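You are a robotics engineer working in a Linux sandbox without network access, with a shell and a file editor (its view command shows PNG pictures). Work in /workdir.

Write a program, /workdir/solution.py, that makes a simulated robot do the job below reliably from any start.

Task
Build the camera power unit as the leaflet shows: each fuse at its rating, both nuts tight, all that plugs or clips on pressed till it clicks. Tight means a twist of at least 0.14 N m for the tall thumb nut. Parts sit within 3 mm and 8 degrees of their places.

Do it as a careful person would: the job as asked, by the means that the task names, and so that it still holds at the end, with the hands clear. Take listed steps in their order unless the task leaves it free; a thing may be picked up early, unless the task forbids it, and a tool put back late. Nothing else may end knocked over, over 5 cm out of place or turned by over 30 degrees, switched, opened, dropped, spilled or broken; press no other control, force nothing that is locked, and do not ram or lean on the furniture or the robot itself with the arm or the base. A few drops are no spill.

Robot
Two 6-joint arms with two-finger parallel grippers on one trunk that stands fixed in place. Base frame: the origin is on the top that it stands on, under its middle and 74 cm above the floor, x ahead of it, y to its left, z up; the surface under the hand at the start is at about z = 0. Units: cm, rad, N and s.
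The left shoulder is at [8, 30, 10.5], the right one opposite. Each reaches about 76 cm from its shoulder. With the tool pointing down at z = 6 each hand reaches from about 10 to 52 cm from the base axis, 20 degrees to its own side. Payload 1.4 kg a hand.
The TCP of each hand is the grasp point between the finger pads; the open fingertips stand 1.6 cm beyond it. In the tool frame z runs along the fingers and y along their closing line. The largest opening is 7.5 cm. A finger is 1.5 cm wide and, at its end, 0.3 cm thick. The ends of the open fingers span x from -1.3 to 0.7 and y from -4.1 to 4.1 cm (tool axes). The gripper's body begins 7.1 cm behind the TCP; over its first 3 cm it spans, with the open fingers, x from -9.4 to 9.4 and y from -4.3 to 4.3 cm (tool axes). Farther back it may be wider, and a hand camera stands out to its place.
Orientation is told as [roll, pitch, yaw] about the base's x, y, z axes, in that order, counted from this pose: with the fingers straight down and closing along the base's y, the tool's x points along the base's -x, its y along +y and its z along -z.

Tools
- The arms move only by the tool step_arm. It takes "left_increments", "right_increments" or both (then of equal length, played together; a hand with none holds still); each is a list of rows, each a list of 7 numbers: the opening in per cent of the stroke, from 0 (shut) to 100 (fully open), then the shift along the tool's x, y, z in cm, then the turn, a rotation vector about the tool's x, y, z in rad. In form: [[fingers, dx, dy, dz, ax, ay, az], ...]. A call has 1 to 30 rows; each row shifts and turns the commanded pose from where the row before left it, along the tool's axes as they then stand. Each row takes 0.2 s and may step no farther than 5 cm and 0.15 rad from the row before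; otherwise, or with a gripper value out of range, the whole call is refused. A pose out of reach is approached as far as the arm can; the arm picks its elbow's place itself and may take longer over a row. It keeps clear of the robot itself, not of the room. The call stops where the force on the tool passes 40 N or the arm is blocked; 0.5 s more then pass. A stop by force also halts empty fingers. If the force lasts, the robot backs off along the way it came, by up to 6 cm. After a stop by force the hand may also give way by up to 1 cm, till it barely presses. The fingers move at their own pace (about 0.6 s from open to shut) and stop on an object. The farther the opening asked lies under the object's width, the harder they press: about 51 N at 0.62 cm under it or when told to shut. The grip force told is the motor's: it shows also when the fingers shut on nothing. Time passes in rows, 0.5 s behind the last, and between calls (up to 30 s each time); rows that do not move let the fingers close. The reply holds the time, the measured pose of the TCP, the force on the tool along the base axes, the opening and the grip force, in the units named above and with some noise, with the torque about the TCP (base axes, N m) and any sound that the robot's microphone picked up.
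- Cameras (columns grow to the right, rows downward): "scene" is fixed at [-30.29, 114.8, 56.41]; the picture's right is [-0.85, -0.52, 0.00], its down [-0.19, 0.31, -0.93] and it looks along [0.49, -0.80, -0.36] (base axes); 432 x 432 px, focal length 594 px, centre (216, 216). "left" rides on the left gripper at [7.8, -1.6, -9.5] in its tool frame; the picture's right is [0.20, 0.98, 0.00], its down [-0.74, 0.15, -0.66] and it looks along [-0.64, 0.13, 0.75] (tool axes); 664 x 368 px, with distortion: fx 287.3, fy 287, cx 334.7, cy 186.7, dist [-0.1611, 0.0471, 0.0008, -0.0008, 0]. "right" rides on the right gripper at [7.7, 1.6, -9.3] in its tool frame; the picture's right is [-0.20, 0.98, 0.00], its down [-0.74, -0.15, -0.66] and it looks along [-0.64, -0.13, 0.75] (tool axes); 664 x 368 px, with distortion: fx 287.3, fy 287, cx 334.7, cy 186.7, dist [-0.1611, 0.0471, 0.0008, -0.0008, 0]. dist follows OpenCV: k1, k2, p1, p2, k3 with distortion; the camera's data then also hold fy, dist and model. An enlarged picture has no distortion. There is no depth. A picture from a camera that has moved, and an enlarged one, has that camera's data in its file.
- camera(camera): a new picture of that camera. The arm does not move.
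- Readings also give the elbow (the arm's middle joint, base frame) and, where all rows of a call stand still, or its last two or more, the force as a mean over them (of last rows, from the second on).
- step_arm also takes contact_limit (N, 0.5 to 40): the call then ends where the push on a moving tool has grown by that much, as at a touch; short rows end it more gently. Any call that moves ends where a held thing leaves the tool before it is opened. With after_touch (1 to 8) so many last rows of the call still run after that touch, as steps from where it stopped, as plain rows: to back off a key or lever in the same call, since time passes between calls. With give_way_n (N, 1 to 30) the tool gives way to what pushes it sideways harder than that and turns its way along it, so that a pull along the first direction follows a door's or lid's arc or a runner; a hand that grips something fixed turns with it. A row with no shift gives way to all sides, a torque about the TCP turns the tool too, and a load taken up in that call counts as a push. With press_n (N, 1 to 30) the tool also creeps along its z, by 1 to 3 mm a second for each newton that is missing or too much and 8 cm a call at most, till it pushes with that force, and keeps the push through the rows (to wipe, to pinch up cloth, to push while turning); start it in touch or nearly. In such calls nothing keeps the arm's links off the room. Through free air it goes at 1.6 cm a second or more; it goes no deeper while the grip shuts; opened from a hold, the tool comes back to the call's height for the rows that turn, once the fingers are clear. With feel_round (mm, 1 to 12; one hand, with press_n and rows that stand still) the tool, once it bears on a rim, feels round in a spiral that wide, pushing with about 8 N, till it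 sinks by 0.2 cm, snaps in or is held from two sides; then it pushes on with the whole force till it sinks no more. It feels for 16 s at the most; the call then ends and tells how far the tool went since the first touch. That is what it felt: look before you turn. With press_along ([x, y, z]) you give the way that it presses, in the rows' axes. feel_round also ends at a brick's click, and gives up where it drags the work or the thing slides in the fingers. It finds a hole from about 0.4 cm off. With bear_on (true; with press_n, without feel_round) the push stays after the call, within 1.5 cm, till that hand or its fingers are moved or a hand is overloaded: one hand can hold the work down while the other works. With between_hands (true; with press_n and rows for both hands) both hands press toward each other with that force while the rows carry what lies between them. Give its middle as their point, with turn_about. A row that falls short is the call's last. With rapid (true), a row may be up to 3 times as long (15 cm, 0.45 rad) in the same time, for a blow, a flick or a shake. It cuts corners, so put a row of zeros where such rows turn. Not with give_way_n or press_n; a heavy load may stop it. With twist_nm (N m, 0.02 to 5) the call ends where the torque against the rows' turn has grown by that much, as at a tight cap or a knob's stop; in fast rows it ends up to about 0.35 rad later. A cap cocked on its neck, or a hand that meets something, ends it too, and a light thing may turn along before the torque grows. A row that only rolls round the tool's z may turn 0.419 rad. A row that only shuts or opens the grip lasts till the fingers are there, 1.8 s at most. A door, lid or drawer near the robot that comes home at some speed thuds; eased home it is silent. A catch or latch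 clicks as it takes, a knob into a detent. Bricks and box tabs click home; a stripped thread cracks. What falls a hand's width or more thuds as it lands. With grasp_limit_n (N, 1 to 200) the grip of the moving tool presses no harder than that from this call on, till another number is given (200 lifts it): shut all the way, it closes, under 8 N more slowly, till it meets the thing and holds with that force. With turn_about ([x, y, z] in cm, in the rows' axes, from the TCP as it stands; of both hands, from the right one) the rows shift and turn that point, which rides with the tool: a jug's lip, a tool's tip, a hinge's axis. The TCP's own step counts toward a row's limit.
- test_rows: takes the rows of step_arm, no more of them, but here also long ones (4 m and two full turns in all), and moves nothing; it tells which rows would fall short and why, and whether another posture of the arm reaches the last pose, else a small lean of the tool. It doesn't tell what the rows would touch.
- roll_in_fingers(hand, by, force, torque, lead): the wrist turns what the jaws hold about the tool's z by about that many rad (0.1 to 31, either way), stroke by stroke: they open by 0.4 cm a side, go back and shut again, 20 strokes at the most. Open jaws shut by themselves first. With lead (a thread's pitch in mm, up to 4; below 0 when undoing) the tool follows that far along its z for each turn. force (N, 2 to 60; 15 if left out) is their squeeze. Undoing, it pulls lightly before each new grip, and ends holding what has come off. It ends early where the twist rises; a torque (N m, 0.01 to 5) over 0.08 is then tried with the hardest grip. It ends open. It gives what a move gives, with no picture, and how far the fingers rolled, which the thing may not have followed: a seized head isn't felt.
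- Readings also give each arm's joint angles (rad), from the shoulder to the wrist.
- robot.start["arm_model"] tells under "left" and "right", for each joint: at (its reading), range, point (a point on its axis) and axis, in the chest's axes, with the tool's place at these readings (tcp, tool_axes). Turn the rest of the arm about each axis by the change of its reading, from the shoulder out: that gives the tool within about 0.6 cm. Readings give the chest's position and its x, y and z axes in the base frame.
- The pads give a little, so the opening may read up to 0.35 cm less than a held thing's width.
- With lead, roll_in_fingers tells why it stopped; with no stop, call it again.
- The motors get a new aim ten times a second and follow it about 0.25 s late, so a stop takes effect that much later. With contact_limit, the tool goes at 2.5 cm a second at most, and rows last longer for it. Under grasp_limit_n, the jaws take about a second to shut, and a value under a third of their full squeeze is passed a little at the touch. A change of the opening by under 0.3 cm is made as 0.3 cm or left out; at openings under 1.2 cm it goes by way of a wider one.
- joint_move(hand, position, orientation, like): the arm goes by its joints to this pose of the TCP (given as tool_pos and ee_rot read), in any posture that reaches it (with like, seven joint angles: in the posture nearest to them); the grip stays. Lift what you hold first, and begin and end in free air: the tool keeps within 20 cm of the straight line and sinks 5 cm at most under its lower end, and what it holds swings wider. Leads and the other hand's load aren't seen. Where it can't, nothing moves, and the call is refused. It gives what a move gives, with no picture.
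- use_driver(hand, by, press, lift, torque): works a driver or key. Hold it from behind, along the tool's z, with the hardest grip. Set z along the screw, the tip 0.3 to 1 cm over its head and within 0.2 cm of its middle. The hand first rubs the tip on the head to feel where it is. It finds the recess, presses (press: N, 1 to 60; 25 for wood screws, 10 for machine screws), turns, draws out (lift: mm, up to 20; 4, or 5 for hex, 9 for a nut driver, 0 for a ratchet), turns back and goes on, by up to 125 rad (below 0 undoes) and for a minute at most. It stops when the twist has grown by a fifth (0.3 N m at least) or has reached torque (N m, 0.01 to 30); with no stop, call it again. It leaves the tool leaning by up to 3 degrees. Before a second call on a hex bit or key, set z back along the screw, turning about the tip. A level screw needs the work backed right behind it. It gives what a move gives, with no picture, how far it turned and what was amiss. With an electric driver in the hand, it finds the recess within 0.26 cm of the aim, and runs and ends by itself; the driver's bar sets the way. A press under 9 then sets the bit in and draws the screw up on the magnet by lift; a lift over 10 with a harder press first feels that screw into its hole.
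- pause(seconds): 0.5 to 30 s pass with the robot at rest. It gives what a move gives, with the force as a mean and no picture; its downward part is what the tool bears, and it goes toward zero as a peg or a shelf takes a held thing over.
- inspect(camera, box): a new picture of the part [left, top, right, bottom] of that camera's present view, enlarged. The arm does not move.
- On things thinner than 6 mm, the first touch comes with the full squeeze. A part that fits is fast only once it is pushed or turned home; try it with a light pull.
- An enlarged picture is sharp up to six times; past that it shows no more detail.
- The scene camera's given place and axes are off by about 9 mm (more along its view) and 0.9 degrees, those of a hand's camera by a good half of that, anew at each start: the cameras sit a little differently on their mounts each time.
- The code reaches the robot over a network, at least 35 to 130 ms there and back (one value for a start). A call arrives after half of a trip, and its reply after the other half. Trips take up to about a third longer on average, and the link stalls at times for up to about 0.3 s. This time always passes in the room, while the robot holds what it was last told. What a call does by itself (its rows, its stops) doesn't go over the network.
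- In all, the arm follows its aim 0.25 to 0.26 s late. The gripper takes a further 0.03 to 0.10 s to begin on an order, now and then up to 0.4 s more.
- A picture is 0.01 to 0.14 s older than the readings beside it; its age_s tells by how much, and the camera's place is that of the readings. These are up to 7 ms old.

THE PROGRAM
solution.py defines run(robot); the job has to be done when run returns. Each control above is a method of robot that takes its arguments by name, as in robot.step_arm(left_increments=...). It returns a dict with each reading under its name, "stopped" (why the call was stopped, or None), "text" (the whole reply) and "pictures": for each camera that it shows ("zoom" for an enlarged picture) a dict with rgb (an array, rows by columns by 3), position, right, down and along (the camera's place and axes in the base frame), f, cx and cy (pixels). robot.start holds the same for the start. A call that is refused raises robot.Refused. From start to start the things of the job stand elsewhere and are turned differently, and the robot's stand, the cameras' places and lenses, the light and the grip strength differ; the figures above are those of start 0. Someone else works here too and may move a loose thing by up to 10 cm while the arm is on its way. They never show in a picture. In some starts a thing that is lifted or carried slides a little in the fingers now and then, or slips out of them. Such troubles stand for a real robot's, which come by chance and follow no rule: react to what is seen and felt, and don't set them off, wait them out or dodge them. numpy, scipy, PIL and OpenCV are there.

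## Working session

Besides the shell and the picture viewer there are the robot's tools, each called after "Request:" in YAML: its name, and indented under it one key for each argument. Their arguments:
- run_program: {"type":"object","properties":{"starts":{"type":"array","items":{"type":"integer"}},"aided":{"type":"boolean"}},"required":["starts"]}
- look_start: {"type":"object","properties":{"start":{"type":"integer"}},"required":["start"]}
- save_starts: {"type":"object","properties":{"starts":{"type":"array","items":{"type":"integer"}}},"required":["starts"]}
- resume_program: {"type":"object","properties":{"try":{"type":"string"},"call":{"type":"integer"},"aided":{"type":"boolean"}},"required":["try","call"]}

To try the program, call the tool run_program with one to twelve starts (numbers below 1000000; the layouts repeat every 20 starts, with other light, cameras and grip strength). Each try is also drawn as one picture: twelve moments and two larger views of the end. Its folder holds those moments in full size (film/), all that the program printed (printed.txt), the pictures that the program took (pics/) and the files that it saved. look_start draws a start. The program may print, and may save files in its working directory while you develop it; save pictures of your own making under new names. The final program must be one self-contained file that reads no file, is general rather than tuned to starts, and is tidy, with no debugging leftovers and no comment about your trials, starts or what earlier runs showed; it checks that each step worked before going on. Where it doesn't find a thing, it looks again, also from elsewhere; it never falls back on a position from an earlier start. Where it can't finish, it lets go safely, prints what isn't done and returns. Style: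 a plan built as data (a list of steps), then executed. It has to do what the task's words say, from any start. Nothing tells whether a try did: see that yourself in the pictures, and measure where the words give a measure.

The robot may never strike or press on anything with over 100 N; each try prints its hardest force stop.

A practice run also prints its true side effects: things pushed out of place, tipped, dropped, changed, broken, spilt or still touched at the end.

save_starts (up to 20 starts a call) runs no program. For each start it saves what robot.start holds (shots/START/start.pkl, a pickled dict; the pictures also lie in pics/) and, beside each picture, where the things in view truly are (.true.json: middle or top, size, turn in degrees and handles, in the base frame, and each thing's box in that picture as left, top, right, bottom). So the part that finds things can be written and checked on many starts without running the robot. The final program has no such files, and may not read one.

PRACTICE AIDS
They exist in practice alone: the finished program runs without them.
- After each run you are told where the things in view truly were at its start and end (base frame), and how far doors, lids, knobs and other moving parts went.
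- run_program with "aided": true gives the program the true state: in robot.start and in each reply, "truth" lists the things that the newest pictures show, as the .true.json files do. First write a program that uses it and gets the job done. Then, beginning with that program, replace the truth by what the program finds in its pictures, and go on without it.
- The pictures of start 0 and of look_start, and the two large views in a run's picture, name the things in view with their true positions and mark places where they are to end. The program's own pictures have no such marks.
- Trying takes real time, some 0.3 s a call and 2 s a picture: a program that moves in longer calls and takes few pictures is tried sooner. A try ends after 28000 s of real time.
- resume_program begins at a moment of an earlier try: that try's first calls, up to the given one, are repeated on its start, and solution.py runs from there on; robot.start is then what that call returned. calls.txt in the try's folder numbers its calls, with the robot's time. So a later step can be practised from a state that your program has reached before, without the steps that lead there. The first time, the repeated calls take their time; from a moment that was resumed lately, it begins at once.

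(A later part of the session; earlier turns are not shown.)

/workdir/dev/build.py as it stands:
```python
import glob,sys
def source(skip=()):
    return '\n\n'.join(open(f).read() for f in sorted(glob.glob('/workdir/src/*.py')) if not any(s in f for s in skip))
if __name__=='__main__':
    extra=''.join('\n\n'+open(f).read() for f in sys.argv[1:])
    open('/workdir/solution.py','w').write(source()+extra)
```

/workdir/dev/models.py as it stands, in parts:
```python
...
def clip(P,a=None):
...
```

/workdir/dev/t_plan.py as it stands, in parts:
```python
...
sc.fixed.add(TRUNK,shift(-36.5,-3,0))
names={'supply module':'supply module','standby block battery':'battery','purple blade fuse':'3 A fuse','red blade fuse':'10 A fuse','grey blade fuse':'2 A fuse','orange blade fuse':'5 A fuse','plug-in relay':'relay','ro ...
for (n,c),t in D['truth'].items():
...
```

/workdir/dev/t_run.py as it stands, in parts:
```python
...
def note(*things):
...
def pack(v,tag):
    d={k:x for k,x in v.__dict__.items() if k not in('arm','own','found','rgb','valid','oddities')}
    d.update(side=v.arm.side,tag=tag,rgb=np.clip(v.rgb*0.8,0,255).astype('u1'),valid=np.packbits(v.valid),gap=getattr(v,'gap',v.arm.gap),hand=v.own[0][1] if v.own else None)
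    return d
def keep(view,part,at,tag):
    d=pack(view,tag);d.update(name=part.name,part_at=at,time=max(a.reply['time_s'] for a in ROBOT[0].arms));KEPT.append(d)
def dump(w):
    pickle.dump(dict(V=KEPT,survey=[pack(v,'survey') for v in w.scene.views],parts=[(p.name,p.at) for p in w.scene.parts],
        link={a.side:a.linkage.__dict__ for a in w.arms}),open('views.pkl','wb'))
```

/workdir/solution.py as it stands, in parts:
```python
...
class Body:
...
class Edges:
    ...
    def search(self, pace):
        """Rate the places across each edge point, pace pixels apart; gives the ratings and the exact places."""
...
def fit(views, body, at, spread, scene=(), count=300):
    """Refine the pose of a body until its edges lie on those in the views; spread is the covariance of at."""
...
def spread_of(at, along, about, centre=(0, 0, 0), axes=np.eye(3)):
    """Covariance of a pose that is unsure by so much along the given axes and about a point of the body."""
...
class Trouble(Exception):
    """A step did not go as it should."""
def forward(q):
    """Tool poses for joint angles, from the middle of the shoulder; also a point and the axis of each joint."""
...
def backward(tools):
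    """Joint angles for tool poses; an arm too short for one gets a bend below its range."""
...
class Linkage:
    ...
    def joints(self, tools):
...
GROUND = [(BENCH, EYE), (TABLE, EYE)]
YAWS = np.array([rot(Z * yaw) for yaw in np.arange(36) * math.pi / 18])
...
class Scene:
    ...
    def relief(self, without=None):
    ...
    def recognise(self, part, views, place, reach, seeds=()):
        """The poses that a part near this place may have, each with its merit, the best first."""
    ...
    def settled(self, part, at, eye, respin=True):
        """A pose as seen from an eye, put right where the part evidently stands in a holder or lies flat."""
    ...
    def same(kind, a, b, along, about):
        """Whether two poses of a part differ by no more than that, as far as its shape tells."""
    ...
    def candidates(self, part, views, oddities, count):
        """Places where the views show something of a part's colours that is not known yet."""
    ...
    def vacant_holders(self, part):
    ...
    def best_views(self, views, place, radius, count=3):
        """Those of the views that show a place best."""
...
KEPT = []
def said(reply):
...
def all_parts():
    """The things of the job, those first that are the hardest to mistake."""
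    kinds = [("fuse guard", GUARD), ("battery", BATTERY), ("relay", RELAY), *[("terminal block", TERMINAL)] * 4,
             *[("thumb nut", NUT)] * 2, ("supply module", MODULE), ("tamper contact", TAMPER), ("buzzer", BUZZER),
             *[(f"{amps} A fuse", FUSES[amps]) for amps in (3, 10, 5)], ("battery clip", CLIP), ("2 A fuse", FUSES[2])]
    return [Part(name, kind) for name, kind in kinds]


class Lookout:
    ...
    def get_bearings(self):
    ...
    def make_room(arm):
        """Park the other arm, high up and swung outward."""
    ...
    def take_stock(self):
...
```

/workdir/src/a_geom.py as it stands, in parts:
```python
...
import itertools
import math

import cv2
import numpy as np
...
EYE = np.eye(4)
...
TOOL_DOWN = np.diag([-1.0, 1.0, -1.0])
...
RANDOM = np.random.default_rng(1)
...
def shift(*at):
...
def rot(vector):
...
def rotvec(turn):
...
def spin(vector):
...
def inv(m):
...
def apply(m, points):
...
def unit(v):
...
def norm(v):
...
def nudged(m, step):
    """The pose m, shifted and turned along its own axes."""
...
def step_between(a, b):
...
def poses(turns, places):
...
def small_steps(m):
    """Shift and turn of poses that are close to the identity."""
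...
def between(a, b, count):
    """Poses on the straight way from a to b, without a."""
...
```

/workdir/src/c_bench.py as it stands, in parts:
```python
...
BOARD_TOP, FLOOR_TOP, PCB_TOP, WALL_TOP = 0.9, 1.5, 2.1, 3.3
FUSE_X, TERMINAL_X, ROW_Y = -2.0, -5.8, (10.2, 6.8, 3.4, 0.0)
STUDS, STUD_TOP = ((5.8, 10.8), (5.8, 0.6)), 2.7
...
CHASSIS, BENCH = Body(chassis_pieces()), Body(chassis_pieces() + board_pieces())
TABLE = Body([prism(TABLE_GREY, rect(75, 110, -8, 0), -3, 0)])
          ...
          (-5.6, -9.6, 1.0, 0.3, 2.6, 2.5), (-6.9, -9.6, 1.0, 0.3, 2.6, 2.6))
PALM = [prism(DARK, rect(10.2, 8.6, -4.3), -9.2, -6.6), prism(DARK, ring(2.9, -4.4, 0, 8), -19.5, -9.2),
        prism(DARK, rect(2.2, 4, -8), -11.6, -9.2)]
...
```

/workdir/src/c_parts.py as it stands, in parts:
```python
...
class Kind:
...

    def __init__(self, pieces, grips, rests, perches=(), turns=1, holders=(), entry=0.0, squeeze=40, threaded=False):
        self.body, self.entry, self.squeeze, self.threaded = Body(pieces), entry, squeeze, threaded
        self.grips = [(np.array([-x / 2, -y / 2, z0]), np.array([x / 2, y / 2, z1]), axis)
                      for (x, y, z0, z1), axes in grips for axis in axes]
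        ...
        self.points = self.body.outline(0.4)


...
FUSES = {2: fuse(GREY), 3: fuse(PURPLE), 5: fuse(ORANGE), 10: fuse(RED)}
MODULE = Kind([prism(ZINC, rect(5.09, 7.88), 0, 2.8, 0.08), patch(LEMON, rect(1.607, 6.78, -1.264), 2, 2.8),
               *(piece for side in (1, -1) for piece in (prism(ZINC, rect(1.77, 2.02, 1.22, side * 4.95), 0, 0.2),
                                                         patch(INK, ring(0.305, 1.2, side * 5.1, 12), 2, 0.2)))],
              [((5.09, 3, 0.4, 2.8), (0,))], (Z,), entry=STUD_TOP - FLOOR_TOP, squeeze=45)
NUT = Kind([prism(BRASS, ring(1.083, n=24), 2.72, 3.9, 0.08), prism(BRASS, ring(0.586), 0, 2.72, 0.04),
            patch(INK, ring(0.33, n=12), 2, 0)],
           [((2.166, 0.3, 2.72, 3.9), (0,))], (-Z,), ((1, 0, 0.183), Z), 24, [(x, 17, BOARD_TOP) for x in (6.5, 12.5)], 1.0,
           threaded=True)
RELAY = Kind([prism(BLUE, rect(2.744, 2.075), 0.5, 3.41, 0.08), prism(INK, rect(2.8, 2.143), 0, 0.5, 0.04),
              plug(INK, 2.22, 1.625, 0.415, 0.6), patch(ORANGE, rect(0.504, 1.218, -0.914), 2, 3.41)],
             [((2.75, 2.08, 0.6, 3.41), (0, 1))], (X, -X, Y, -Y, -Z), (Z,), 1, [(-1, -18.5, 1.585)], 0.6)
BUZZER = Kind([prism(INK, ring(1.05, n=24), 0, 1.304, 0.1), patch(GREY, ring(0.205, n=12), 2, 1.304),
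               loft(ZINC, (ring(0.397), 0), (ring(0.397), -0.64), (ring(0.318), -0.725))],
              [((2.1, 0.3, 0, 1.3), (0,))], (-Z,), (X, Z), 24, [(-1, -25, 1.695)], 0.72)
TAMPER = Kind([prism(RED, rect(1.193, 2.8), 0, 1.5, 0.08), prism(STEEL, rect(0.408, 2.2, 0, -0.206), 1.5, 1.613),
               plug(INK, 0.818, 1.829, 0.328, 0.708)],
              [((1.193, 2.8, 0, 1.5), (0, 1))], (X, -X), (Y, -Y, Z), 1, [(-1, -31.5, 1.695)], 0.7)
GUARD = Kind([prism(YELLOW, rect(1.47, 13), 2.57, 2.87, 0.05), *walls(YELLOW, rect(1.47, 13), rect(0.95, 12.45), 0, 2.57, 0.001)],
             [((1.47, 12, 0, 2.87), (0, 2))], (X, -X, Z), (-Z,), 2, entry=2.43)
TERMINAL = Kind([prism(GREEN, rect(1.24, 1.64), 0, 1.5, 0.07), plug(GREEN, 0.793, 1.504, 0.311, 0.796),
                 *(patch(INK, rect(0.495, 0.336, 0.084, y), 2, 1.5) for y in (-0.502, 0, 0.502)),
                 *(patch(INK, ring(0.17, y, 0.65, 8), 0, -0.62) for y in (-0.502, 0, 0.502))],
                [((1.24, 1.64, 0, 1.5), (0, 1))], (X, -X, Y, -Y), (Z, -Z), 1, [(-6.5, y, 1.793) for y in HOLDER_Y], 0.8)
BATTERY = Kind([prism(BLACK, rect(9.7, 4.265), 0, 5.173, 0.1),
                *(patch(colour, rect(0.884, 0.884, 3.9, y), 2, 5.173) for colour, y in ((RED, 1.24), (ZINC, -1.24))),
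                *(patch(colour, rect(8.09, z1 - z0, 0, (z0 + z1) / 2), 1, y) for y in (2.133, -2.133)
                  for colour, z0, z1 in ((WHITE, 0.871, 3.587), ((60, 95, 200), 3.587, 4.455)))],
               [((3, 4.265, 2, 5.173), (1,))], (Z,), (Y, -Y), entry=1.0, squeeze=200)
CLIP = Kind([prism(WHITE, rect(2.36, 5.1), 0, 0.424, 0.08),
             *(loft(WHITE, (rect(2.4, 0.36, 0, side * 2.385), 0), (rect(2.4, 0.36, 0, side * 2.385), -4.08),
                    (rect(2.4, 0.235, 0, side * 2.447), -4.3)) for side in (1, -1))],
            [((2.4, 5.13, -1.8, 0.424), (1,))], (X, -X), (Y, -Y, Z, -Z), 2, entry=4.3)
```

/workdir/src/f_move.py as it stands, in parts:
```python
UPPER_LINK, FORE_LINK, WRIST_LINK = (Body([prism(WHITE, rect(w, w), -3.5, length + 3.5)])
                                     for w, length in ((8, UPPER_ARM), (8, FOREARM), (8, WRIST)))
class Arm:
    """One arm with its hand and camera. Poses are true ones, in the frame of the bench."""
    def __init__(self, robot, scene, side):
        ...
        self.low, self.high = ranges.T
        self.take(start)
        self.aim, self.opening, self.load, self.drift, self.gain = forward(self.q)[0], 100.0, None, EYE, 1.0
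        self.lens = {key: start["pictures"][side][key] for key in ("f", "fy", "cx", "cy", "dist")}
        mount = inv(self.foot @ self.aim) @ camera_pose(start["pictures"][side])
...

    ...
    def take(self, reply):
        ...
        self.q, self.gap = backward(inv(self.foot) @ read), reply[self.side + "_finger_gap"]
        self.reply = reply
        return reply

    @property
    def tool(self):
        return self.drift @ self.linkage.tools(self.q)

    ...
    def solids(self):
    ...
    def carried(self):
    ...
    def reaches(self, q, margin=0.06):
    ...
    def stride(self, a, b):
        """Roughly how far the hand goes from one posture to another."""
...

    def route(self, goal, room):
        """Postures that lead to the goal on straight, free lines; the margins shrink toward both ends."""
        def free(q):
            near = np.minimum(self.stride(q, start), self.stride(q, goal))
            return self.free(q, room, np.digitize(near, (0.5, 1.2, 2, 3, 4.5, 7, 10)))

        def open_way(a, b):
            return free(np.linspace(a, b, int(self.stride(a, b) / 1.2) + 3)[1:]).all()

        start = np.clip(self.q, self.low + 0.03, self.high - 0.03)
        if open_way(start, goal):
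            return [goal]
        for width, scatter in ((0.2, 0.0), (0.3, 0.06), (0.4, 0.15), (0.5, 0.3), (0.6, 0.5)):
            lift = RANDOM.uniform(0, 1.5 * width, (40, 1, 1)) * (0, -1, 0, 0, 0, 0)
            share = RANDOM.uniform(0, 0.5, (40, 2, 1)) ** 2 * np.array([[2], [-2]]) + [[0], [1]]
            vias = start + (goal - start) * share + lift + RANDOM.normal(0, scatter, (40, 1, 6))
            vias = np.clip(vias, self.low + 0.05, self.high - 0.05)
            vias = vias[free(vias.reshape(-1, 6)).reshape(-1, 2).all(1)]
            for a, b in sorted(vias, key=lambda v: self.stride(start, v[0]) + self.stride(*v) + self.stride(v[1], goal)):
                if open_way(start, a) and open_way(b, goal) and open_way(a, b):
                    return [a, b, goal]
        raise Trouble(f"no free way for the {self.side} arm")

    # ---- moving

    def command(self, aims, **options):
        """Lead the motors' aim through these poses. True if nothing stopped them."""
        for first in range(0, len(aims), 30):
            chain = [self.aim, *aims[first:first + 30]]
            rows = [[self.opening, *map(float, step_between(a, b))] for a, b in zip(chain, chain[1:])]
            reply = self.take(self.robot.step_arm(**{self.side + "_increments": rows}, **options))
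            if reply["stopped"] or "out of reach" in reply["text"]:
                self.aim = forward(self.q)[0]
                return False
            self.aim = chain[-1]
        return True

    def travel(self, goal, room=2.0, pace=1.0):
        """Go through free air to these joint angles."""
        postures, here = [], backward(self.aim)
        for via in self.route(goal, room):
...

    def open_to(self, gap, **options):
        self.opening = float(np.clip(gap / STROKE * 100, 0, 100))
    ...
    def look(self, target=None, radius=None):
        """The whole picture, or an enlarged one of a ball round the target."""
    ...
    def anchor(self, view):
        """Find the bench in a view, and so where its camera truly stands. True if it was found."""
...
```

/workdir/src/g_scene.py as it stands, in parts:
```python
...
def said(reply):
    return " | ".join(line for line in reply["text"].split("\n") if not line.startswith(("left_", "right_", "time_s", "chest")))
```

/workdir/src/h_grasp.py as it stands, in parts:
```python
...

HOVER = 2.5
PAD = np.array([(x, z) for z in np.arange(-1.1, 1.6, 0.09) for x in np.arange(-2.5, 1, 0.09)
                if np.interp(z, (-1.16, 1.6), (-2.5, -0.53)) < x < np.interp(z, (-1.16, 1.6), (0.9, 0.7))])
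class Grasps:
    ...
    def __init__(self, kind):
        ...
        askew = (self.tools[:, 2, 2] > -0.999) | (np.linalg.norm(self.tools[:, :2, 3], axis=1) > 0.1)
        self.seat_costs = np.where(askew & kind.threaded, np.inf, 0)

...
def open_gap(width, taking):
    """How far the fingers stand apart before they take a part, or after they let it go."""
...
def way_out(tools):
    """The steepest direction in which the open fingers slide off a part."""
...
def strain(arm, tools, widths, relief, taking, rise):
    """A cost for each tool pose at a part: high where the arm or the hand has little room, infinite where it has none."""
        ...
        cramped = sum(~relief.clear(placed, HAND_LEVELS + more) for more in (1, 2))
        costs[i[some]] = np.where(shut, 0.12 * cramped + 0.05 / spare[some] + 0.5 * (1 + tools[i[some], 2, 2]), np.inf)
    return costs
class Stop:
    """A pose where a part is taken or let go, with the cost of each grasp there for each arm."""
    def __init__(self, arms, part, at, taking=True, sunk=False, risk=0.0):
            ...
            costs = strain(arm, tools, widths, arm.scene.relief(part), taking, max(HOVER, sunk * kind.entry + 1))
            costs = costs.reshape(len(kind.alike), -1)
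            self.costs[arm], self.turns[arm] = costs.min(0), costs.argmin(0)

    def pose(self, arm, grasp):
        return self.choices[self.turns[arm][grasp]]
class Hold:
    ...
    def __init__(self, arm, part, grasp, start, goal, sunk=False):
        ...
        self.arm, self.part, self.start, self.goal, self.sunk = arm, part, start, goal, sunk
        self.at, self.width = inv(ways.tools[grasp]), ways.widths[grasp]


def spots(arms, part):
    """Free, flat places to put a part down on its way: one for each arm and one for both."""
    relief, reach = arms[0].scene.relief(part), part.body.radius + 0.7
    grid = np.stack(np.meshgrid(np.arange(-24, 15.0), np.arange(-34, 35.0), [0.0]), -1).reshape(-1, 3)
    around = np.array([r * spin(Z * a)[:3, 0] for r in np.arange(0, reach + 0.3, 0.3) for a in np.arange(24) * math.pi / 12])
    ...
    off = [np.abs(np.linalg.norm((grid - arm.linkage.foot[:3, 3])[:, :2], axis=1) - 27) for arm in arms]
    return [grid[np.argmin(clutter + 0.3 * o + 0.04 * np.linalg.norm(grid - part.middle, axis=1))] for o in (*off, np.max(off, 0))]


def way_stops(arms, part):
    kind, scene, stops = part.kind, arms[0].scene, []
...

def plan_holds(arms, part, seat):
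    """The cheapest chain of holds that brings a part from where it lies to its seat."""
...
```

```bash
cd /workdir; python3 - <<'E'
import re
p='src/f_move.py';s=open(p).read()
s=s.replace('''UPPER_LINK, FORE_LINK''','''STIFFNESS = np.array([80, 80, 80, 10, 10, 10]) * 100.0  # of the joints, in N cm per rad
UPPER_LINK, FORE_LINK''',1)
s=s.replace('''        self.take(start)
        self.aim, self.opening, self.load, self.drift, self.gain = forward(self.q)[0], 100.0, None, EYE, 1.0
''','''        self.clicks, self.opening, self.load, self.drift, self.gain = 0, 100.0, None, EYE, 1.0
        self.take(start)
        self.aim, self.lead = forward(self.q)[0], np.zeros(6)
''')
s=s.replace('''        self.reply = reply
        return reply
''','''        self.reply = reply
        self.clicks += bool(re.search("heard.*(snap|click)", reply["text"]))
        if said(reply).strip(" |"):
            note("    said", self.side, said(reply)[:260])
        return reply
''')
a=s.index('    def route(');b=s.index('    def open_to(')
s=s[:a]+'''    def route(self, goal, room):
        """Postures that lead to the goal on straight, free lines; the margins shrink toward both ends."""
        def free(q):
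            near = np.minimum(self.stride(q, start), self.stride(q, goal))
            return self.free(q, room, np.digitize(near / squeeze, (0.5, 1.2, 2, 3, 4.5, 7, 10)))

        def open_way(a, b):
            q = np.linspace(a, b, int(self.stride(a, b) / 1.2) + 3)
            return free(q[np.minimum(self.stride(q, start), self.stride(q, goal)) > 0.5 * squeeze - 0.5]).all()

        start, squeeze = np.clip(self.q, self.low + 0.03, self.high - 0.03), 1.1
        if open_way(start, goal):
            return [goal]
        for width, scatter, squeeze in ((0.2, 0, 1.1), (0.3, 0.06, 1.1), (0.4, 0.15, 1.1), (0.5, 0.3, 1.1), (0.6, 0.5, 1.1),
                                        (0.2, 0.03, 2), (0.4, 0.15, 2), (0.6, 0.5, 2), (0.3, 0.1, 4), (0.6, 0.5, 4)):
            lift = RANDOM.uniform(0, 1.5 * width, (40, 1, 1)) * (0, -1, 0, 0, 0, 0)
            share = RANDOM.uniform(0, 0.5, (40, 2, 1)) ** 2 * np.array([[2], [-2]]) + [[0], [1]]
            vias = start + (goal - start) * share + lift + RANDOM.normal(0, scatter, (40, 1, 6))
            vias = np.clip(vias, self.low + 0.05, self.high - 0.05)
            vias = vias[free(vias.reshape(-1, 6)).reshape(-1, 2).all(1)]
            for a, b in sorted(vias, key=lambda v: self.stride(start, v[0]) + self.stride(*v) + self.stride(v[1], goal)):
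                if open_way(start, a) and open_way(b, goal) and open_way(a, b):
                    return [a, b, goal]
        raise Trouble(f"no free way for the {self.side} arm")

    # ---- moving

    def command(self, aims, **options):
        """Lead the motors' aim through these poses. True if nothing stopped them."""
        for first in range(0, len(aims), 30):
            chain = [self.aim, *aims[first:first + 30]]
            rows = [[self.opening, *map(float, step_between(a, b))] for a, b in zip(chain, chain[1:])]
            reply = self.take(self.robot.step_arm(**{self.side + "_increments": rows}, **options))
            if reply["stopped"] or "out of reach" in reply["text"]:
                self.aim = forward(self.q)[0]
                return False
            self.aim = chain[-1]
        return True

    def travel(self, goal, room=2.0):
        """Go through free air to these joint angles."""
        if not self.reaches(goal, 0.01):
            raise Trouble(f"the {self.side} arm does not reach there")
        postures, here = [], backward(self.aim)
        for via in self.route(goal, room):
            fine = forward(np.linspace(here, via, 12))[0]
            most = np.abs(small_steps(np.linalg.inv(fine[:-1]) @ fine[1:])).max(0) * 11
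            count = int(max(norm(most[:3]) / 4.2, norm(most[3:]) / 0.135, np.abs(via - here).max() / 0.15)) + 1
            shares = np.r_[np.arange(1, count), count - 0.3, count] / count
            postures += list(here + (via - here) * shares[:, None])
            here = via
        self.drift = EYE
        if not self.command(forward(np.array(postures))[0]):
            raise Trouble(f"the {self.side} arm was stopped on its way: {self.reply['stopped']}")
        self.aim = nudged(self.aim, 0.2 * step_between(self.aim, forward(self.q)[0]))
        self.lead = backward(self.aim) - self.q
        self.lead -= np.clip(0.7 * self.lead, -0.005, 0.005)

    def aim_for(self, tool, force=0.0, point=(0, 0, 0)):
        """The motors' aim that holds the tool at a pose while it presses down with a force at a point of its own."""
        q = self.linkage.joints(inv(self.drift) @ tool)
        read, points, axes = forward(q)
        torques = np.cross(axes, apply(read, point) - points) @ -Z * force
        return forward(np.clip(q + self.lead + torques / STIFFNESS, self.low + 0.004, self.high - 0.004))[0]

    def follow(self, aims, pace):
        """Lead the aim along straight lines through these poses, pace cm a row."""
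        rows = [self.aim]
        for aim in aims:
            step = step_between(rows[-1], aim)
            rows += list(between(rows[-1], aim, int(max(norm(step[:3]) / pace, norm(step[3:]) / 0.1)) + 1))
        return self.command(rows[1:])

    def slide(self, target, pace=1.5):
        """Move the tool straight through free air, and learn by how much it trails its aim."""
        moved = self.follow([self.aim_for(target)], pace)
        self.lead += np.clip(0.7 * (backward(self.aim) - self.q - self.lead), -0.012, 0.012)
        return moved

    def ease_to(self, target, within=0.06, tries=3, pace=0.7):
        """Slide until the readings show the tool at the target; its height counts for less."""
        for _ in range(tries):
            if not self.slide(target, pace) or norm((self.tool - target)[:3, 3] * (1, 1, 0.6)) < within:
                break

    def rise(self, by):
        self.slide(shift(by * way_out(self.tool)) @ self.tool)

'''+s[b:]
open(p,'w').write(s)
p='src/a_geom.py';s=open(p).read();s=s.replace('import math\n','import math\nimport re\n');open(p,'w').write(s)
p='src/h_grasp.py';s=open(p).read()
s=s.replace('''        costs[i[some]] = np.where(shut, 0.12 * cramped + 0.05 / spare[some] + 0.5 * (1 + tools[i[some], 2, 2]), np.inf)''',
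'''        tilt = 0.5 * (1 + tools[i[some], 2, 2]) + 1.5 * np.maximum(0.45 - tools[i[some], 2, :3] @ TO_CAMERA, 0)
        costs[i[some]] = np.where(shut, 0.12 * cramped + 0.05 / spare[some] + tilt, np.inf)''')
s=s.replace('HOVER = 2.5\n','HOVER, TO_CAMERA = 2.5, unit([7.8, 0, -10.5])\n')
s=s.replace('''            costs = costs.reshape(len(kind.alike), -1)
''','''            costs = costs.reshape(len(kind.alike), -1)
            if kind.threaded and not taking:
                costs = costs + sum(np.minimum(np.roll(costs, k, 0), 3) for k in range(-4, 5)) / 4
''')
s=s.replace('np.arange(-24, 15.0), np.arange(-34, 35.0)','np.arange(-19, 15.0), np.arange(-34, 35.0)')
open(p,'w').write(s)
p='src/c_parts.py';s=open(p).read()
s=s.replace('''holders=(), entry=0.0, squeeze=40, threaded=False):
        self.body, self.entry, self.squeeze, self.threaded = Body(pieces), entry, squeeze, threaded
''','''holders=(), entry=0.0, squeeze=40, fastening="click"):
        self.body, self.entry, self.squeeze, self.fastening = Body(pieces), entry, squeeze, fastening
''').replace('threaded=True','fastening="thread"').replace('entry=STUD_TOP - FLOOR_TOP, squeeze=45','entry=STUD_TOP - FLOOR_TOP, squeeze=45, fastening=None').replace('entry=1.0, squeeze=200','entry=1.0, squeeze=200, fastening=None')
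open(p,'w').write(s)
p='src/h_grasp.py';s=open(p).read()
s=s.replace('askew & kind.threaded','askew & (kind.fastening == "thread")').replace('if kind.threaded and','if kind.fastening == "thread" and')
open(p,'w').write(s)
E
cat > src/j_hands.py <<'E'
# ======================================================================== handling the parts

PUSHES, PITCH, TWIST = (12, 20, 27, 33), 0.8, 0.2


class Worker(Lookout):
    def bring(self, part, seat):
        """Take a part, by as many holds as it needs, and fasten it in its seat."""
        for _ in range(10):
            try:
                self.locate(part)
                if self.stands_in(part, seat):
                    return self.fasten(part, seat)
                holds = plan_holds(self.arms, part, seat)
                self.take(holds[0])
                if holds[0].sunk is None:
                    self.hand_over(*holds)
                    holds = holds[1:]
                self.put(holds[0], len(holds) == 1)
            except Trouble as trouble:
                print(f"{part.name}: {trouble}")
                self.recover()
        raise Trouble(f"the {part.name} could not be brought to its place")

    def stands_in(self, part, seat):
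        """Whether a part is in its seat, if not yet all the way down."""
        height = part.at[2, 3] - seat[2, 3]
        most = part.kind.entry + 0.1 if part.kind is NUT else min(part.kind.entry - 0.2, 0.6)
        return height < most and self.scene.same(part.kind, part.at, shift(height * Z) @ seat, 0.35, 0.12)

    def fasten(self, part, seat):
        if part.kind.fastening == "click" and not part.seated:
            self.press_home(part, seat)
        part.at, part.seated = seat, True

    def recover(self):
        """Empty the hands."""
        for arm in self.arms:
            if arm.load and self.still_held(arm):
                self.set_down(arm)

    # ---- seeing

    def sight(self, arm, part, at, along, about):
        """Fit a part that is expected at a pose in a new enlarged view."""
        view = arm.look(apply(at, part.body.middle), part.body.radius + 2 * np.max(along) + 0.2)
        view.own = [own for own in view.own if own[0] is not part.body]
        around, spread = GROUND + self.scene.solids(part), spread_of(at, along, about, part.body.middle)
        found = max((fit([view], part.body, at, spread * share, around) for share in (1, 1, 0.25)), key=lambda f: f.support)
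        note("sight", part.name, round(found.support, 2), found.count, apply(found.at, part.body.middle) - apply(at, part.body.middle),
             rotvec(found.at[:3, :3] @ at[:3, :3].T))
        keep(view, part, found.at, "sight")
        return view, found

    @staticmethod
    def still_held(arm):
        """Whether the load is still between the fingers; if not, it counts as lost."""
        hold = arm.load
        if arm.gap < 0.45 * hold.width:
            hold.part.in_hand, hold.part.last_seen, arm.load = False, arm.tool[:3, 3] * (1, 1, 0), None
        return arm.load is not None

    def check_hold(self, arm, along, about):
        """See how the load sits in the fingers; gives the view."""
        hold, part = arm.load, arm.load.part
        if not self.still_held(arm):
            raise Trouble("it slipped out of the fingers")
        view = arm.look(apply(arm.tool @ hold.at, part.body.middle), part.body.radius + 0.8)
        at, around = arm.tool @ hold.at, GROUND + self.scene.solids()

        def fitted(along, about):
            spread = spread_of(at, (along, 0.05, along), (0.02, about, 0.02), apply(inv(hold.at), 0.8 * Z), arm.tool[:3, :3])
            return fit([view], part.body, at, spread, around)

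        found = max((fitted(along * share, about * share) for share in (1, 1, 0.5)), key=lambda f: f.support)
        if found.support < max(0.8 * hold.support, 0.25):
            wide = max((fitted(0.3, 0.2) for _ in range(6)), key=lambda f: f.support)
            found = wide if wide.support > 1.15 * found.support else found
        seen = inv(arm.tool) @ found.at
        note("in hand", part.name, round(found.support, 2), found.count, apply(seen, part.body.middle) - apply(hold.at, part.body.middle),
             rotvec(seen[:3, :3] @ hold.at[:3, :3].T), "gap", arm.gap)
        keep(view, part, found.at, "hand")
        if found.support > 0.2:
            hold.at, hold.support = seen, found.support
        return view

    # ---- taking

    def take(self, hold):
        arm, part, grip = hold.arm, hold.part, inv(hold.at)
        self.make_room(arm)
        arm.open_to(open_gap(hold.width, True))
        tool = hold.start @ grip
        arm.travel(arm.linkage.joints(shift(HOVER * way_out(tool)) @ tool))
        arm.anchor(arm.look())
        view, found = self.sight(arm, part, hold.start, 0.2, (0.03, 0.03, 0.06))
        part.sure = False
        if found.support < 0.25:
            raise Trouble("it does not lie where it was seen")
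        part.at = self.scene.settled(part, found.at, view.eye, False)
        arm.drift = shift(apply(part.at, part.body.middle) - apply(found.at, part.body.middle)) @ arm.drift
        tool = part.at @ grip
        arm.slide(shift(0.9 * way_out(tool)) @ tool)
        arm.ease_to(tool, 0.08)
        note("at part", step_between(tool, arm.tool), arm.reply[arm.side + "_ft_force"])
        self.grip(hold, part.at)
        held = any(self.scene.same(part.kind, part.at, at, 0.4, 0.3) for at in part.kind.holders)
        part.at, part.in_hand = None, True
        if held:
            arm.slide(shift(1.3 * Z) @ arm.tool, 0.7)
        arm.rise(HOVER - 1.0 * held)
        self.check_hold(arm, 0.15, 0.1)

    @staticmethod
    def grip(hold, at):
        """Shut the fingers on a part that is at this pose."""
        arm, planned = hold.arm, inv(hold.at)[:3, 3]
        hold.at = inv(arm.tool) @ at
        arm.open_to(0, grasp_limit_n=hold.part.kind.squeeze)
        note("gripped", arm.gap, hold.width, arm.reply[arm.side + "_gripper_force"])
        if abs(arm.gap - hold.width + 0.1) > 0.4 or arm.gap < 0.45 * hold.width:
            arm.open_to(max(open_gap(hold.width, True), arm.gap + 0.6))
            arm.slide(arm.tool @ shift(-HOVER * Z))
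            raise Trouble("the grip missed it")
        hold.at, arm.load = shift(-apply(hold.at, planned)[1] * Y) @ hold.at, hold

    def hand_over(self, give, take):
        giver, taker, part = give.arm, take.arm, give.part
        giver.travel(giver.linkage.joints(give.goal @ inv(give.at)))
        self.check_hold(giver, 0.06, 0.04)
        taker.open_to(open_gap(take.width, True))
        taker.travel(taker.linkage.joints(giver.tool @ give.at @ inv(take.at) @ shift(-4 * Z)), room=0.5)
        view, found = self.sight(taker, part, giver.tool @ give.at, 0.3, 0.03)
        if found.support < 0.2:
            raise Trouble("the other hand did not see it")
        tool = found.at @ inv(take.at)
        taker.slide(tool @ shift(-2.5 * Z))
        taker.ease_to(tool, 0.08, 3, 1.0)
        self.grip(take, found.at)
        giver.load = None
        giver.open_to(open_gap(give.width, True))
        giver.slide(giver.tool @ shift(-5 * Z))
        self.check_hold(taker, 0.15, 0.05)
        self.make_room(taker)

    # ---- putting

    def put(self, hold, for_good=False):
        """Bring the load to the goal of its hold and let it go there."""
        arm, part, kind = hold.arm, hold.part, hold.part.kind
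        self.make_room(arm)
        arm.travel(arm.linkage.joints(shift(max(HOVER, hold.sunk * kind.entry + 1) * Z) @ hold.goal @ inv(hold.at)))
        arm.anchor(arm.look())
        if not hold.sunk:
            self.check_hold(arm, 0.06, 0.04)
            arm.slide(shift(0.6 * Z) @ hold.goal @ inv(hold.at))
            arm.ease_to(shift(-0.03 * Z) @ hold.goal @ inv(hold.at), 0.08, 2, 0.5)
        elif for_good and kind.fastening == "thread":
            self.screw_on(arm)
        else:
            self.insert(arm, for_good and kind.fastening == "click")
        self.let_go(arm)
        view, found = self.sight(arm, part, part.at, 0.15, 0.05)
        part.sure = found.support > 0.25
        if part.sure:
            part.at = found.at if for_good else self.scene.settled(part, found.at, view.eye)
        note("left at", step_between(hold.goal, found.at), "seated", part.seated)

    def set_down(self, arm):
        """Put the load down on a free spot, in whichever way it can lie steadily."""
        hold, part = arm.load, arm.load.part
        places = np.array([at for spot in spots(self.arms, part, arm.tool[:3, 3]) for at in lying_poses(part, spot, YAWS)] + [hold.start])
        costs = strain(arm, places @ inv(hold.at), np.full(len(places), hold.width), self.scene.relief(), False, HOVER)
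        best = np.argmin(costs) if np.isfinite(costs).any() else -1
        hold.goal = places[best]
        hold.sunk = any(self.scene.same(part.kind, hold.goal, at, 0.4, 0.3) for at in part.kind.holders)
        self.put(hold)

    @staticmethod
    def let_go(arm):
        hold = arm.load
        hold.part.at, hold.part.in_hand, arm.load = arm.tool @ hold.at, False, None
        arm.open_to(open_gap(hold.width, False))
        arm.rise(HOVER)

    def line_up(self, arm, height, aside=np.zeros(3)):
        """Bring the load to this height over its goal, by what the camera shows of both."""
        hold = arm.load
        for attempt, level in enumerate((height + 0.5, height + 0.15, height, height)):
            arm.ease_to(shift(aside + level * Z) @ hold.goal @ inv(hold.at), 0.06, 2 if attempt else 1)
            view = self.check_hold(arm, 0.04, 0.02)
            spread = spread_of(EYE, 0.08, 0.004, hold.goal[:3, 3])
            found = fit([view], BENCH, EYE, spread, [(TABLE, EYE), *self.scene.solids(), *arm.carried()])
            if found.support > 0.2:
                arm.drift = inv(found.at) @ arm.drift
            miss = (arm.tool @ hold.at)[:3, 3] - hold.goal[:3, 3] - aside
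            note("line up", round(found.support, 2), found.count, apply(found.at, hold.goal[:3, 3]) - hold.goal[:3, 3], "miss", miss,
                 rotvec((arm.tool @ hold.at)[:3, :3] @ hold.goal[:3, :3].T))
            if attempt and norm(miss[:2]) < 0.1:
                break

    @staticmethod
    def height(arm):
        """How far the load is over its goal."""
        hold = arm.load
        return (arm.tool @ hold.at)[2, 3] - hold.goal[2, 3]

    def bear(self, arm, below, forces=(0,), stir=0.0):
        """Aim the load a little below where it is, with more force or circling about; gives the height that it comes to."""
        hold = arm.load
        tool = shift(max(self.height(arm) - below, -0.3) * Z) @ hold.goal
        circle = [shift(stir * math.cos(a), stir * math.sin(a), 0) @ tool @ spin(Z * 0.05 * stir * math.sin(2 * a))
                  for a in np.arange(13 * (stir > 0)) * math.pi / 4]
        aims = [arm.aim_for(at @ inv(hold.at), force, hold.at[:3, 3]) for at in circle + [tool] for force in forces]
        arm.follow(aims, 0.8 if any(forces) else 0.3)
        note("  bear", below, forces, stir, "->", step_between(hold.goal, arm.tool @ hold.at), arm.reply[arm.side + "_ft_force"])
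        if not self.still_held(arm):
            raise Trouble("it slipped out of the fingers")
        return self.height(arm)

    def sink(self, arm):
        """Let the load down as far as it goes under a light push; gives its height then."""
        height, stirs = self.height(arm), [0.3, 0.55]
        while height > 0.15:
            before, height = height, self.bear(arm, 0.8)
            while height > max(before - 0.4, 0.3) and stirs:
                height = self.bear(arm, 0.45, stir=stirs.pop(0))
            if height > before - 0.4:
                break
        return height

    def insert(self, arm, till_click):
        hold, clicks = arm.load, arm.clicks
        entry = hold.part.kind.entry
        for attempt in range(4):
            self.line_up(arm, entry + 0.25, RANDOM.normal(0, 0.04 * attempt, 3) * (1, 1, 0))
            height = self.sink(arm)
            for force in PUSHES if till_click else PUSHES[:height > 0.2]:
                if arm.clicks == clicks and (force == PUSHES[0] or height < min(entry - 0.2, 0.6)):
                    height = self.bear(arm, 0.15, (force, force, force, 0))
            hold.part.seated = till_click and arm.clicks > clicks
            if hold.part.seated or height < min(entry - 0.2, 0.6):
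                arm.follow([arm.aim_for(shift(height * Z) @ hold.goal @ inv(hold.at))], 0.5)
                return
        arm.slide(shift((entry + 1) * Z) @ hold.goal @ inv(hold.at))
        raise Trouble("it does not go in")

    def screw_on(self, arm):
        hold, part = arm.load, arm.load.part
        self.line_up(arm, part.kind.entry + 0.25)
        self.bear(arm, 0.7)
        self.bear(arm, 0.45, stir=0.3)
        self.bear(arm, 0.2)
        for by in (3, 6.3, 31, 31, 31):
            arm.take(self.robot.roll_in_fingers(hand=arm.side, by=by, force=15, torque=TWIST, lead=PITCH))
            arm.aim = forward(arm.q)[0]
            note("  rolled", step_between(hold.goal, arm.tool @ hold.at), arm.q, arm.gap, arm.reply[arm.side + "_ft_force"])
            view, found = self.sight(arm, part, shift(self.height(arm) * Z) @ hold.goal, 0.2, 0.02)
            note("  nut at", found.at[:3, 3] - hold.goal[:3, 3])
            if "twist" in arm.reply["text"] or arm.reply["stopped"]:
                break
        part.seated = True

    def press_home(self, part, seat):
        """Press on a part from above, with shut fingers, until it clicks."""
        top = part.at[:3, 3] + Z * part.body.high[2]
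        turns = np.array([yaw @ rot(Y * lean) @ TOOL_DOWN for yaw in YAWS for lean in (-0.3, 0, 0.3)])
        tools = poses(turns, top - turns @ FINGERTIP)
        costs = {arm: strain(arm, shift(0.6 * Z) @ tools, np.zeros(len(tools)), self.scene.relief(), False, HOVER) for arm in self.arms}
        arm = min(costs, key=lambda arm: costs[arm].min())
        if np.isinf(costs[arm].min()):
            raise Trouble("there is no room to press on it")
        tool, clicks = tools[costs[arm].argmin()], arm.clicks
        self.make_room(arm)
        arm.open_to(0)
        arm.travel(arm.linkage.joints(shift(HOVER * Z) @ tool))
        arm.anchor(arm.look())
        arm.slide(shift(0.9 * Z) @ tool)
        arm.ease_to(shift(0.3 * Z) @ tool)
        for force in PUSHES[1:]:
            if arm.clicks == clicks:
                arm.follow([arm.aim_for(shift(-0.2 * Z) @ tool, f, FINGERTIP) for f in (0, force, force, force, 0)], 0.6)
                note("  pressed", force, step_between(tool, arm.tool))
        arm.rise(HOVER)
        view, found = self.sight(arm, part, seat, 0.15, 0.05)
        note("pressed home", arm.clicks > clicks, step_between(seat, found.at))
        if arm.clicks == clicks and (found.support < 0.25 or not self.scene.same(part.kind, found.at, seat, 0.15, 0.1)):
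            part.sure = False
            raise Trouble("it does not click")
E
python3 - <<'E'
p='/workdir/src/h_grasp.py';s=open(p).read()
s=s.replace('''        self.at, self.width = inv(ways.tools[grasp]), ways.widths[grasp]''','''        self.at, self.width, self.support = inv(ways.tools[grasp]), ways.widths[grasp], 0.0''')
s=s.replace('def spots(arms, part):','def spots(arms, part, near):').replace('np.linalg.norm(grid - part.middle, axis=1)','np.linalg.norm(grid - near, axis=1)')
a=s.index('def way_stops');b=s.index('def plan_holds')
s=s[:a]+'''def lying_poses(part, place, yaws):
    """The poses in which a part lies steadily at a place."""
    turns = (yaws[:, None] @ part.kind.rests[:part.kind.steady]).reshape(-1, 3, 3)
    found = [pose(turn, place) @ shift(-part.body.middle) for turn in turns]
    return [shift(Z * (place[2] - apply(at, part.body.corners)[:, 2].min())) @ at for at in found]


def way_stops(arms, part):
    yaws = YAWS[::3] if len(part.kind.alike) == 1 else YAWS[:18:3]
    stops = [Stop(near, part, at) for place, near in zip(spots(arms, part, part.middle), ([arms[0]], [arms[1]], arms))
             for at in lying_poses(part, place, yaws)]
    return stops + [Stop(arms, part, at, sunk=True, risk=0.8) for at in arms[0].scene.vacant_holders(part)]


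'''+s[b:]
open(p,'w').write(s)
p='/workdir/src/c_bench.py';s=open(p).read()
s=s.replace('PALM = [','FINGERTIP = np.array([0.08, 0, 1.6])\nPALM = [',1);open(p,'w').write(s)
E
cat > dev/t_aid.py <<'E'
TRUE={}
NAMES={'supply module':MODULE,'standby block battery':BATTERY,'purple blade fuse':FUSES[3],'red blade fuse':FUSES[10],'grey blade fuse':FUSES[2],'orange blade fuse':FUSES[5],
 'terminal block':TERMINAL,'fuse guard':GUARD,'plug-in relay':RELAY,'round buzzer':BUZZER,'tamper contact':TAMPER,'tall thumb nut':NUT}
class Spy:
    def __init__(s,robot):
        s.r=robot;s.start=robot.start;s.Refused=robot.Refused;s.things=[];s.first=[];s.n=0;s.add(robot.start)
    def add(s,reply):
        for t in reply.get('truth') or []:
            c=np.array(t.get('centre',t.get('top',[0,0,0])))
            s.things=[u for u in s.things if u['name']!=t['name'] or (t['name'] in('terminal block','tall thumb nut') and norm(np.array(u['centre'])-c)>0.5)]+[t]
    def __getattr__(s,name):
        def call(**k):
            r=getattr(s.r,name)(**k);s.n+=1;s.add(r);return r
        return call
def kind_of(t): return NAMES.get(t['name'],CLIP if 'clip' in t['name'] else None)
def to_bench(w):
    c=[t for t in w.robot.things if 'chassis' in t['name']]
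    base=np.mean([nudged(a.linkage.foot,a.linkage.errors[:6])@inv(a.foot) for a in w.arms],0)
    off=base[:3,3];off=np.array([min((-26.5,-31.5,-36.5),key=lambda x:abs(x-off[0])),min((2,-3,-8),key=lambda x:abs(x-off[1])),0])
    return off
def true_candidates(self,part,views,oddities,count):
    w=ROBOT[0];off=to_bench(w)
    P=[np.array(t['centre'])+off for t in w.robot.things[::-1] if kind_of(t) is part.kind]
    P=[p for p in P if p[2]<8 and not any(o.at is not None and o is not part and norm(o.middle-p)<0.9 for o in self.parts)
       and not any(k is part.kind and norm(p-q)<0.6 for k,q in self.mistaken)]
    return np.array(P[:1]).reshape(-1,3)
def aid():
    Scene.candidates=true_candidates;Scene.oddities=lambda s,v:1
    vh=Scene.vacant_holders
    def suspects(self,part,count):
        out=[]
        for place in self.candidates(part,0,0,0):
            views=self.best_views(self.views,place,part.body.radius,2)
            if views:
                m,at=self.recognise(part,views,place,0.5)[0];out.append((max(m,0.75),at))
            else: out.append((0.75,shift(place-part.body.middle)))
        return out
    Scene.suspects=suspects
MODULES=None
def layout(w):
    m=[t for t in w.robot.things if t['name']=='standby block battery'][0]['centre'];g=[t for t in w.robot.things if t['name']=='supply module'][0]['centre']
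    return min(LAYOUTS,key=lambda k:norm(np.r_[m[:2],g[:2]]-LAYOUTS[k]))
SEATS=[('supply module',(4.6,5.7,1.5)),('thumb nut',(5.8,10.8,1.7)),('thumb nut',(5.8,0.6,1.7)),('relay',(-5.5,-3.8,2.9)),('buzzer',(-1.4,-3.8,2.9)),('tamper contact',(5,-4,2.4)),
 *[(f'{a} A fuse',(-2,y,3.3)) for a,y in zip((2,3,5,10),ROW_Y)],('fuse guard',(-2,5.1,2.1)),*[('terminal block',(-5.8,y,3.0)) for y in ROW_Y],('battery',(0,-9.4,1.5)),('battery clip',(0,-9.4,6.68))]
def run(robot):
    aid();spy=Spy(robot);w=Worker(spy);ROBOT.append(w);extra={}
    try:
        w.get_bearings();w.take_stock()
        extra.update(truth=list(spy.things),off=to_bench(w),survey=[pack(v,'survey') for v in w.scene.views]);lay=layout(w);note('layout',lay)
        for i in GROUPS[lay%len(GROUPS)]:
            name,seat=SEATS[i];part=[p for p in w.scene.parts if p.name==name and not p.seated][0];note('=====',name,'call',spy.n)
            w.limit=time.time()+LIMIT
            try: w.bring(part,shift(seat));note('DONE',name)
            except (Trouble,TimeoutError) as e:
                note('FAILED',name,e);part.seated=True
                if any(a.load for a in w.arms): break
    except Exception: traceback.print_exc(file=__import__('sys').stdout)
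    finally: dump(w,extra);print('\n'*30)
_loc=Worker.locate
def locate(self,part):
    if time.time()>self.limit: raise TimeoutError('limit')
    _loc(self,part)
Worker.locate=locate
E
python3 - <<'E'
import json,glob
L={}
for s in range(20):
    T=[t for f in glob.glob(f'/workdir/shots/{s}/pics/*.true.json') for t in json.load(open(f))]
    L[s]=[[t for t in T if t['name']==n][0]['centre'][k] for n in('standby block battery','supply module') for k in (0,1)]
open('/workdir/dev/t_aid.py','a').write(f'LAYOUTS={L}\n')
print({t['name'] for t in T})
p='/workdir/dev/t_run.py';s=open(p).read()
s=s.replace("def dump(w):","def dump(w,extra={}):").replace("pickle.dump(dict(V=KEPT,survey=[pack(v,'survey') for v in w.scene.views],","pickle.dump(dict(V=KEPT,**extra,")
s=s.replace("hand=v.own[0][1] if v.own else None)","hand=v.own[0][1] if v.own else None,others=[at for _,at in v.own[1:]])")
open(p,'w').write(s)
E
cat > dev/t1.py <<'E'
GROUPS=[(0,1,2),(3,4,5,6,7),(15,16,11,12),(8,9,10)];LIMIT=200
E
python3 dev/build.py dev/t_run.py dev/t_aid.py dev/t1.py; python3 -c "
import solution as s;print(s.said({'text':open('/dev/null').read()}))"; grep -m3 -n "press " runs/013_start7/printed.txt | cut -c1-400
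```

```text
156:[  268   346] press 6 {} None [-0.8, -4.0, 5.5] right joints allow a turn about the tool's z of: [2.793, -1.396]
158:[  271   351] press 15 {} None [-4.3, -10.2, 12.4] right joints allow a turn about the tool's z of: [2.793, -1.396]
160:[  273   358] press 28 {} None [-6.5, -15.8, 29.3] right joints allow a turn about the tool's z of: [2.793, -1.396]
Traceback (most recent call last):
  File "<stdin>", line 5, in <module>
TypeError: string indices must be integers, not 'str'
```

```bash
cd /workdir; python3 - <<'E'
import json,glob
L={}
def things(f):
    d=json.load(open(f));return d if isinstance(d,list) else d.get('things',d)
for s in range(20):
    T=[t for f in glob.glob(f'/workdir/shots/{s}/pics/*.true.json') for t in things(f)]
    try: L[s]=[[t for t in T if t['name']==n][0]['centre'][k] for n in('standby block battery','supply module') for k in (0,1)]
    except IndexError: print('missing',s)
open('/workdir/dev/t_aid.py','a').write(f'LAYOUTS={L}\n')
print({t['name'] for t in T}); d=json.load(open('/workdir/shots/3/pics/000_scene.true.json'));print(d.keys(),{k:str(v)[:300] for k,v in d.items() if k!='things'})
p='/workdir/dev/t_run.py';s=open(p).read()
s=s.replace("def dump(w):","def dump(w,extra={}):").replace("pickle.dump(dict(V=KEPT,survey=[pack(v,'survey') for v in w.scene.views],","pickle.dump(dict(V=KEPT,**extra,")
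s=s.replace("hand=v.own[0][1] if v.own else None)","hand=v.own[0][1] if v.own else None,others=[at for _,at in v.own[1:]])")
open(p,'w').write(s)
p='/workdir/src/g_scene.py';s=open(p).read()
s=s.replace('''if not line.startswith(("left_", "right_", "time_s", "chest")))''','''if not line.startswith(("left_", "right_", "time_s", "chest")) and "joints allow" not in line)''')
open(p,'w').write(s)
E
grep -n "truth" dev/t_collect.py | head; python3 dev/build.py dev/t_run.py dev/t_aid.py dev/t1.py; python3 -c "import solution"
```

```text
{'red blade fuse', 'supply module', 'tall thumb nut', 'fuse guard', 'round buzzer', 'terminal block', 'orange blade fuse', 'plug-in relay', 'standby block battery', 'grey blade fuse', 'purple blade fuse', 'tamper contact'}
dict_keys(['time_s', 'things']) {'time_s': '0.0'}
9:    V=[];t0=time.time();truth={}
11:        for t in r.get('truth',[]): truth[(t['name'],tuple(t['centre']))]=t
46:            for (n,c),t in truth.items():
69:                v=a.look(th.c,r);a.expose(v);d=pack(v,th.name);d['truth']=th.t;d['c']=th.c;V.append(d)
87:      pickle.dump(dict(V=V,truth=truth,link={a.side:a.linkage.__dict__ for a in (L,R)}),open('views.pkl','wb'))
```

```bash
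cd /workdir; cat shots/*/pics/*.true.json | grep -o '"name": "[^"]*"' | sort | uniq -c
```

```text
     36 "name": "battery clip"
     12 "name": "blue job board"
     60 "name": "fuse guard"
     42 "name": "grey blade fuse"
     48 "name": "orange blade fuse"
     27 "name": "orange t-shirt"
     57 "name": "plug-in relay"
      9 "name": "power unit chassis"
      6 "name": "power unit leaflet"
     42 "name": "purple blade fuse"
     51 "name": "red blade fuse"
     60 "name": "round buzzer"
     60 "name": "standby block battery"
     60 "name": "supply module"
    120 "name": "tall thumb nut"
     60 "name": "tamper contact"
    210 "name": "terminal block"
```

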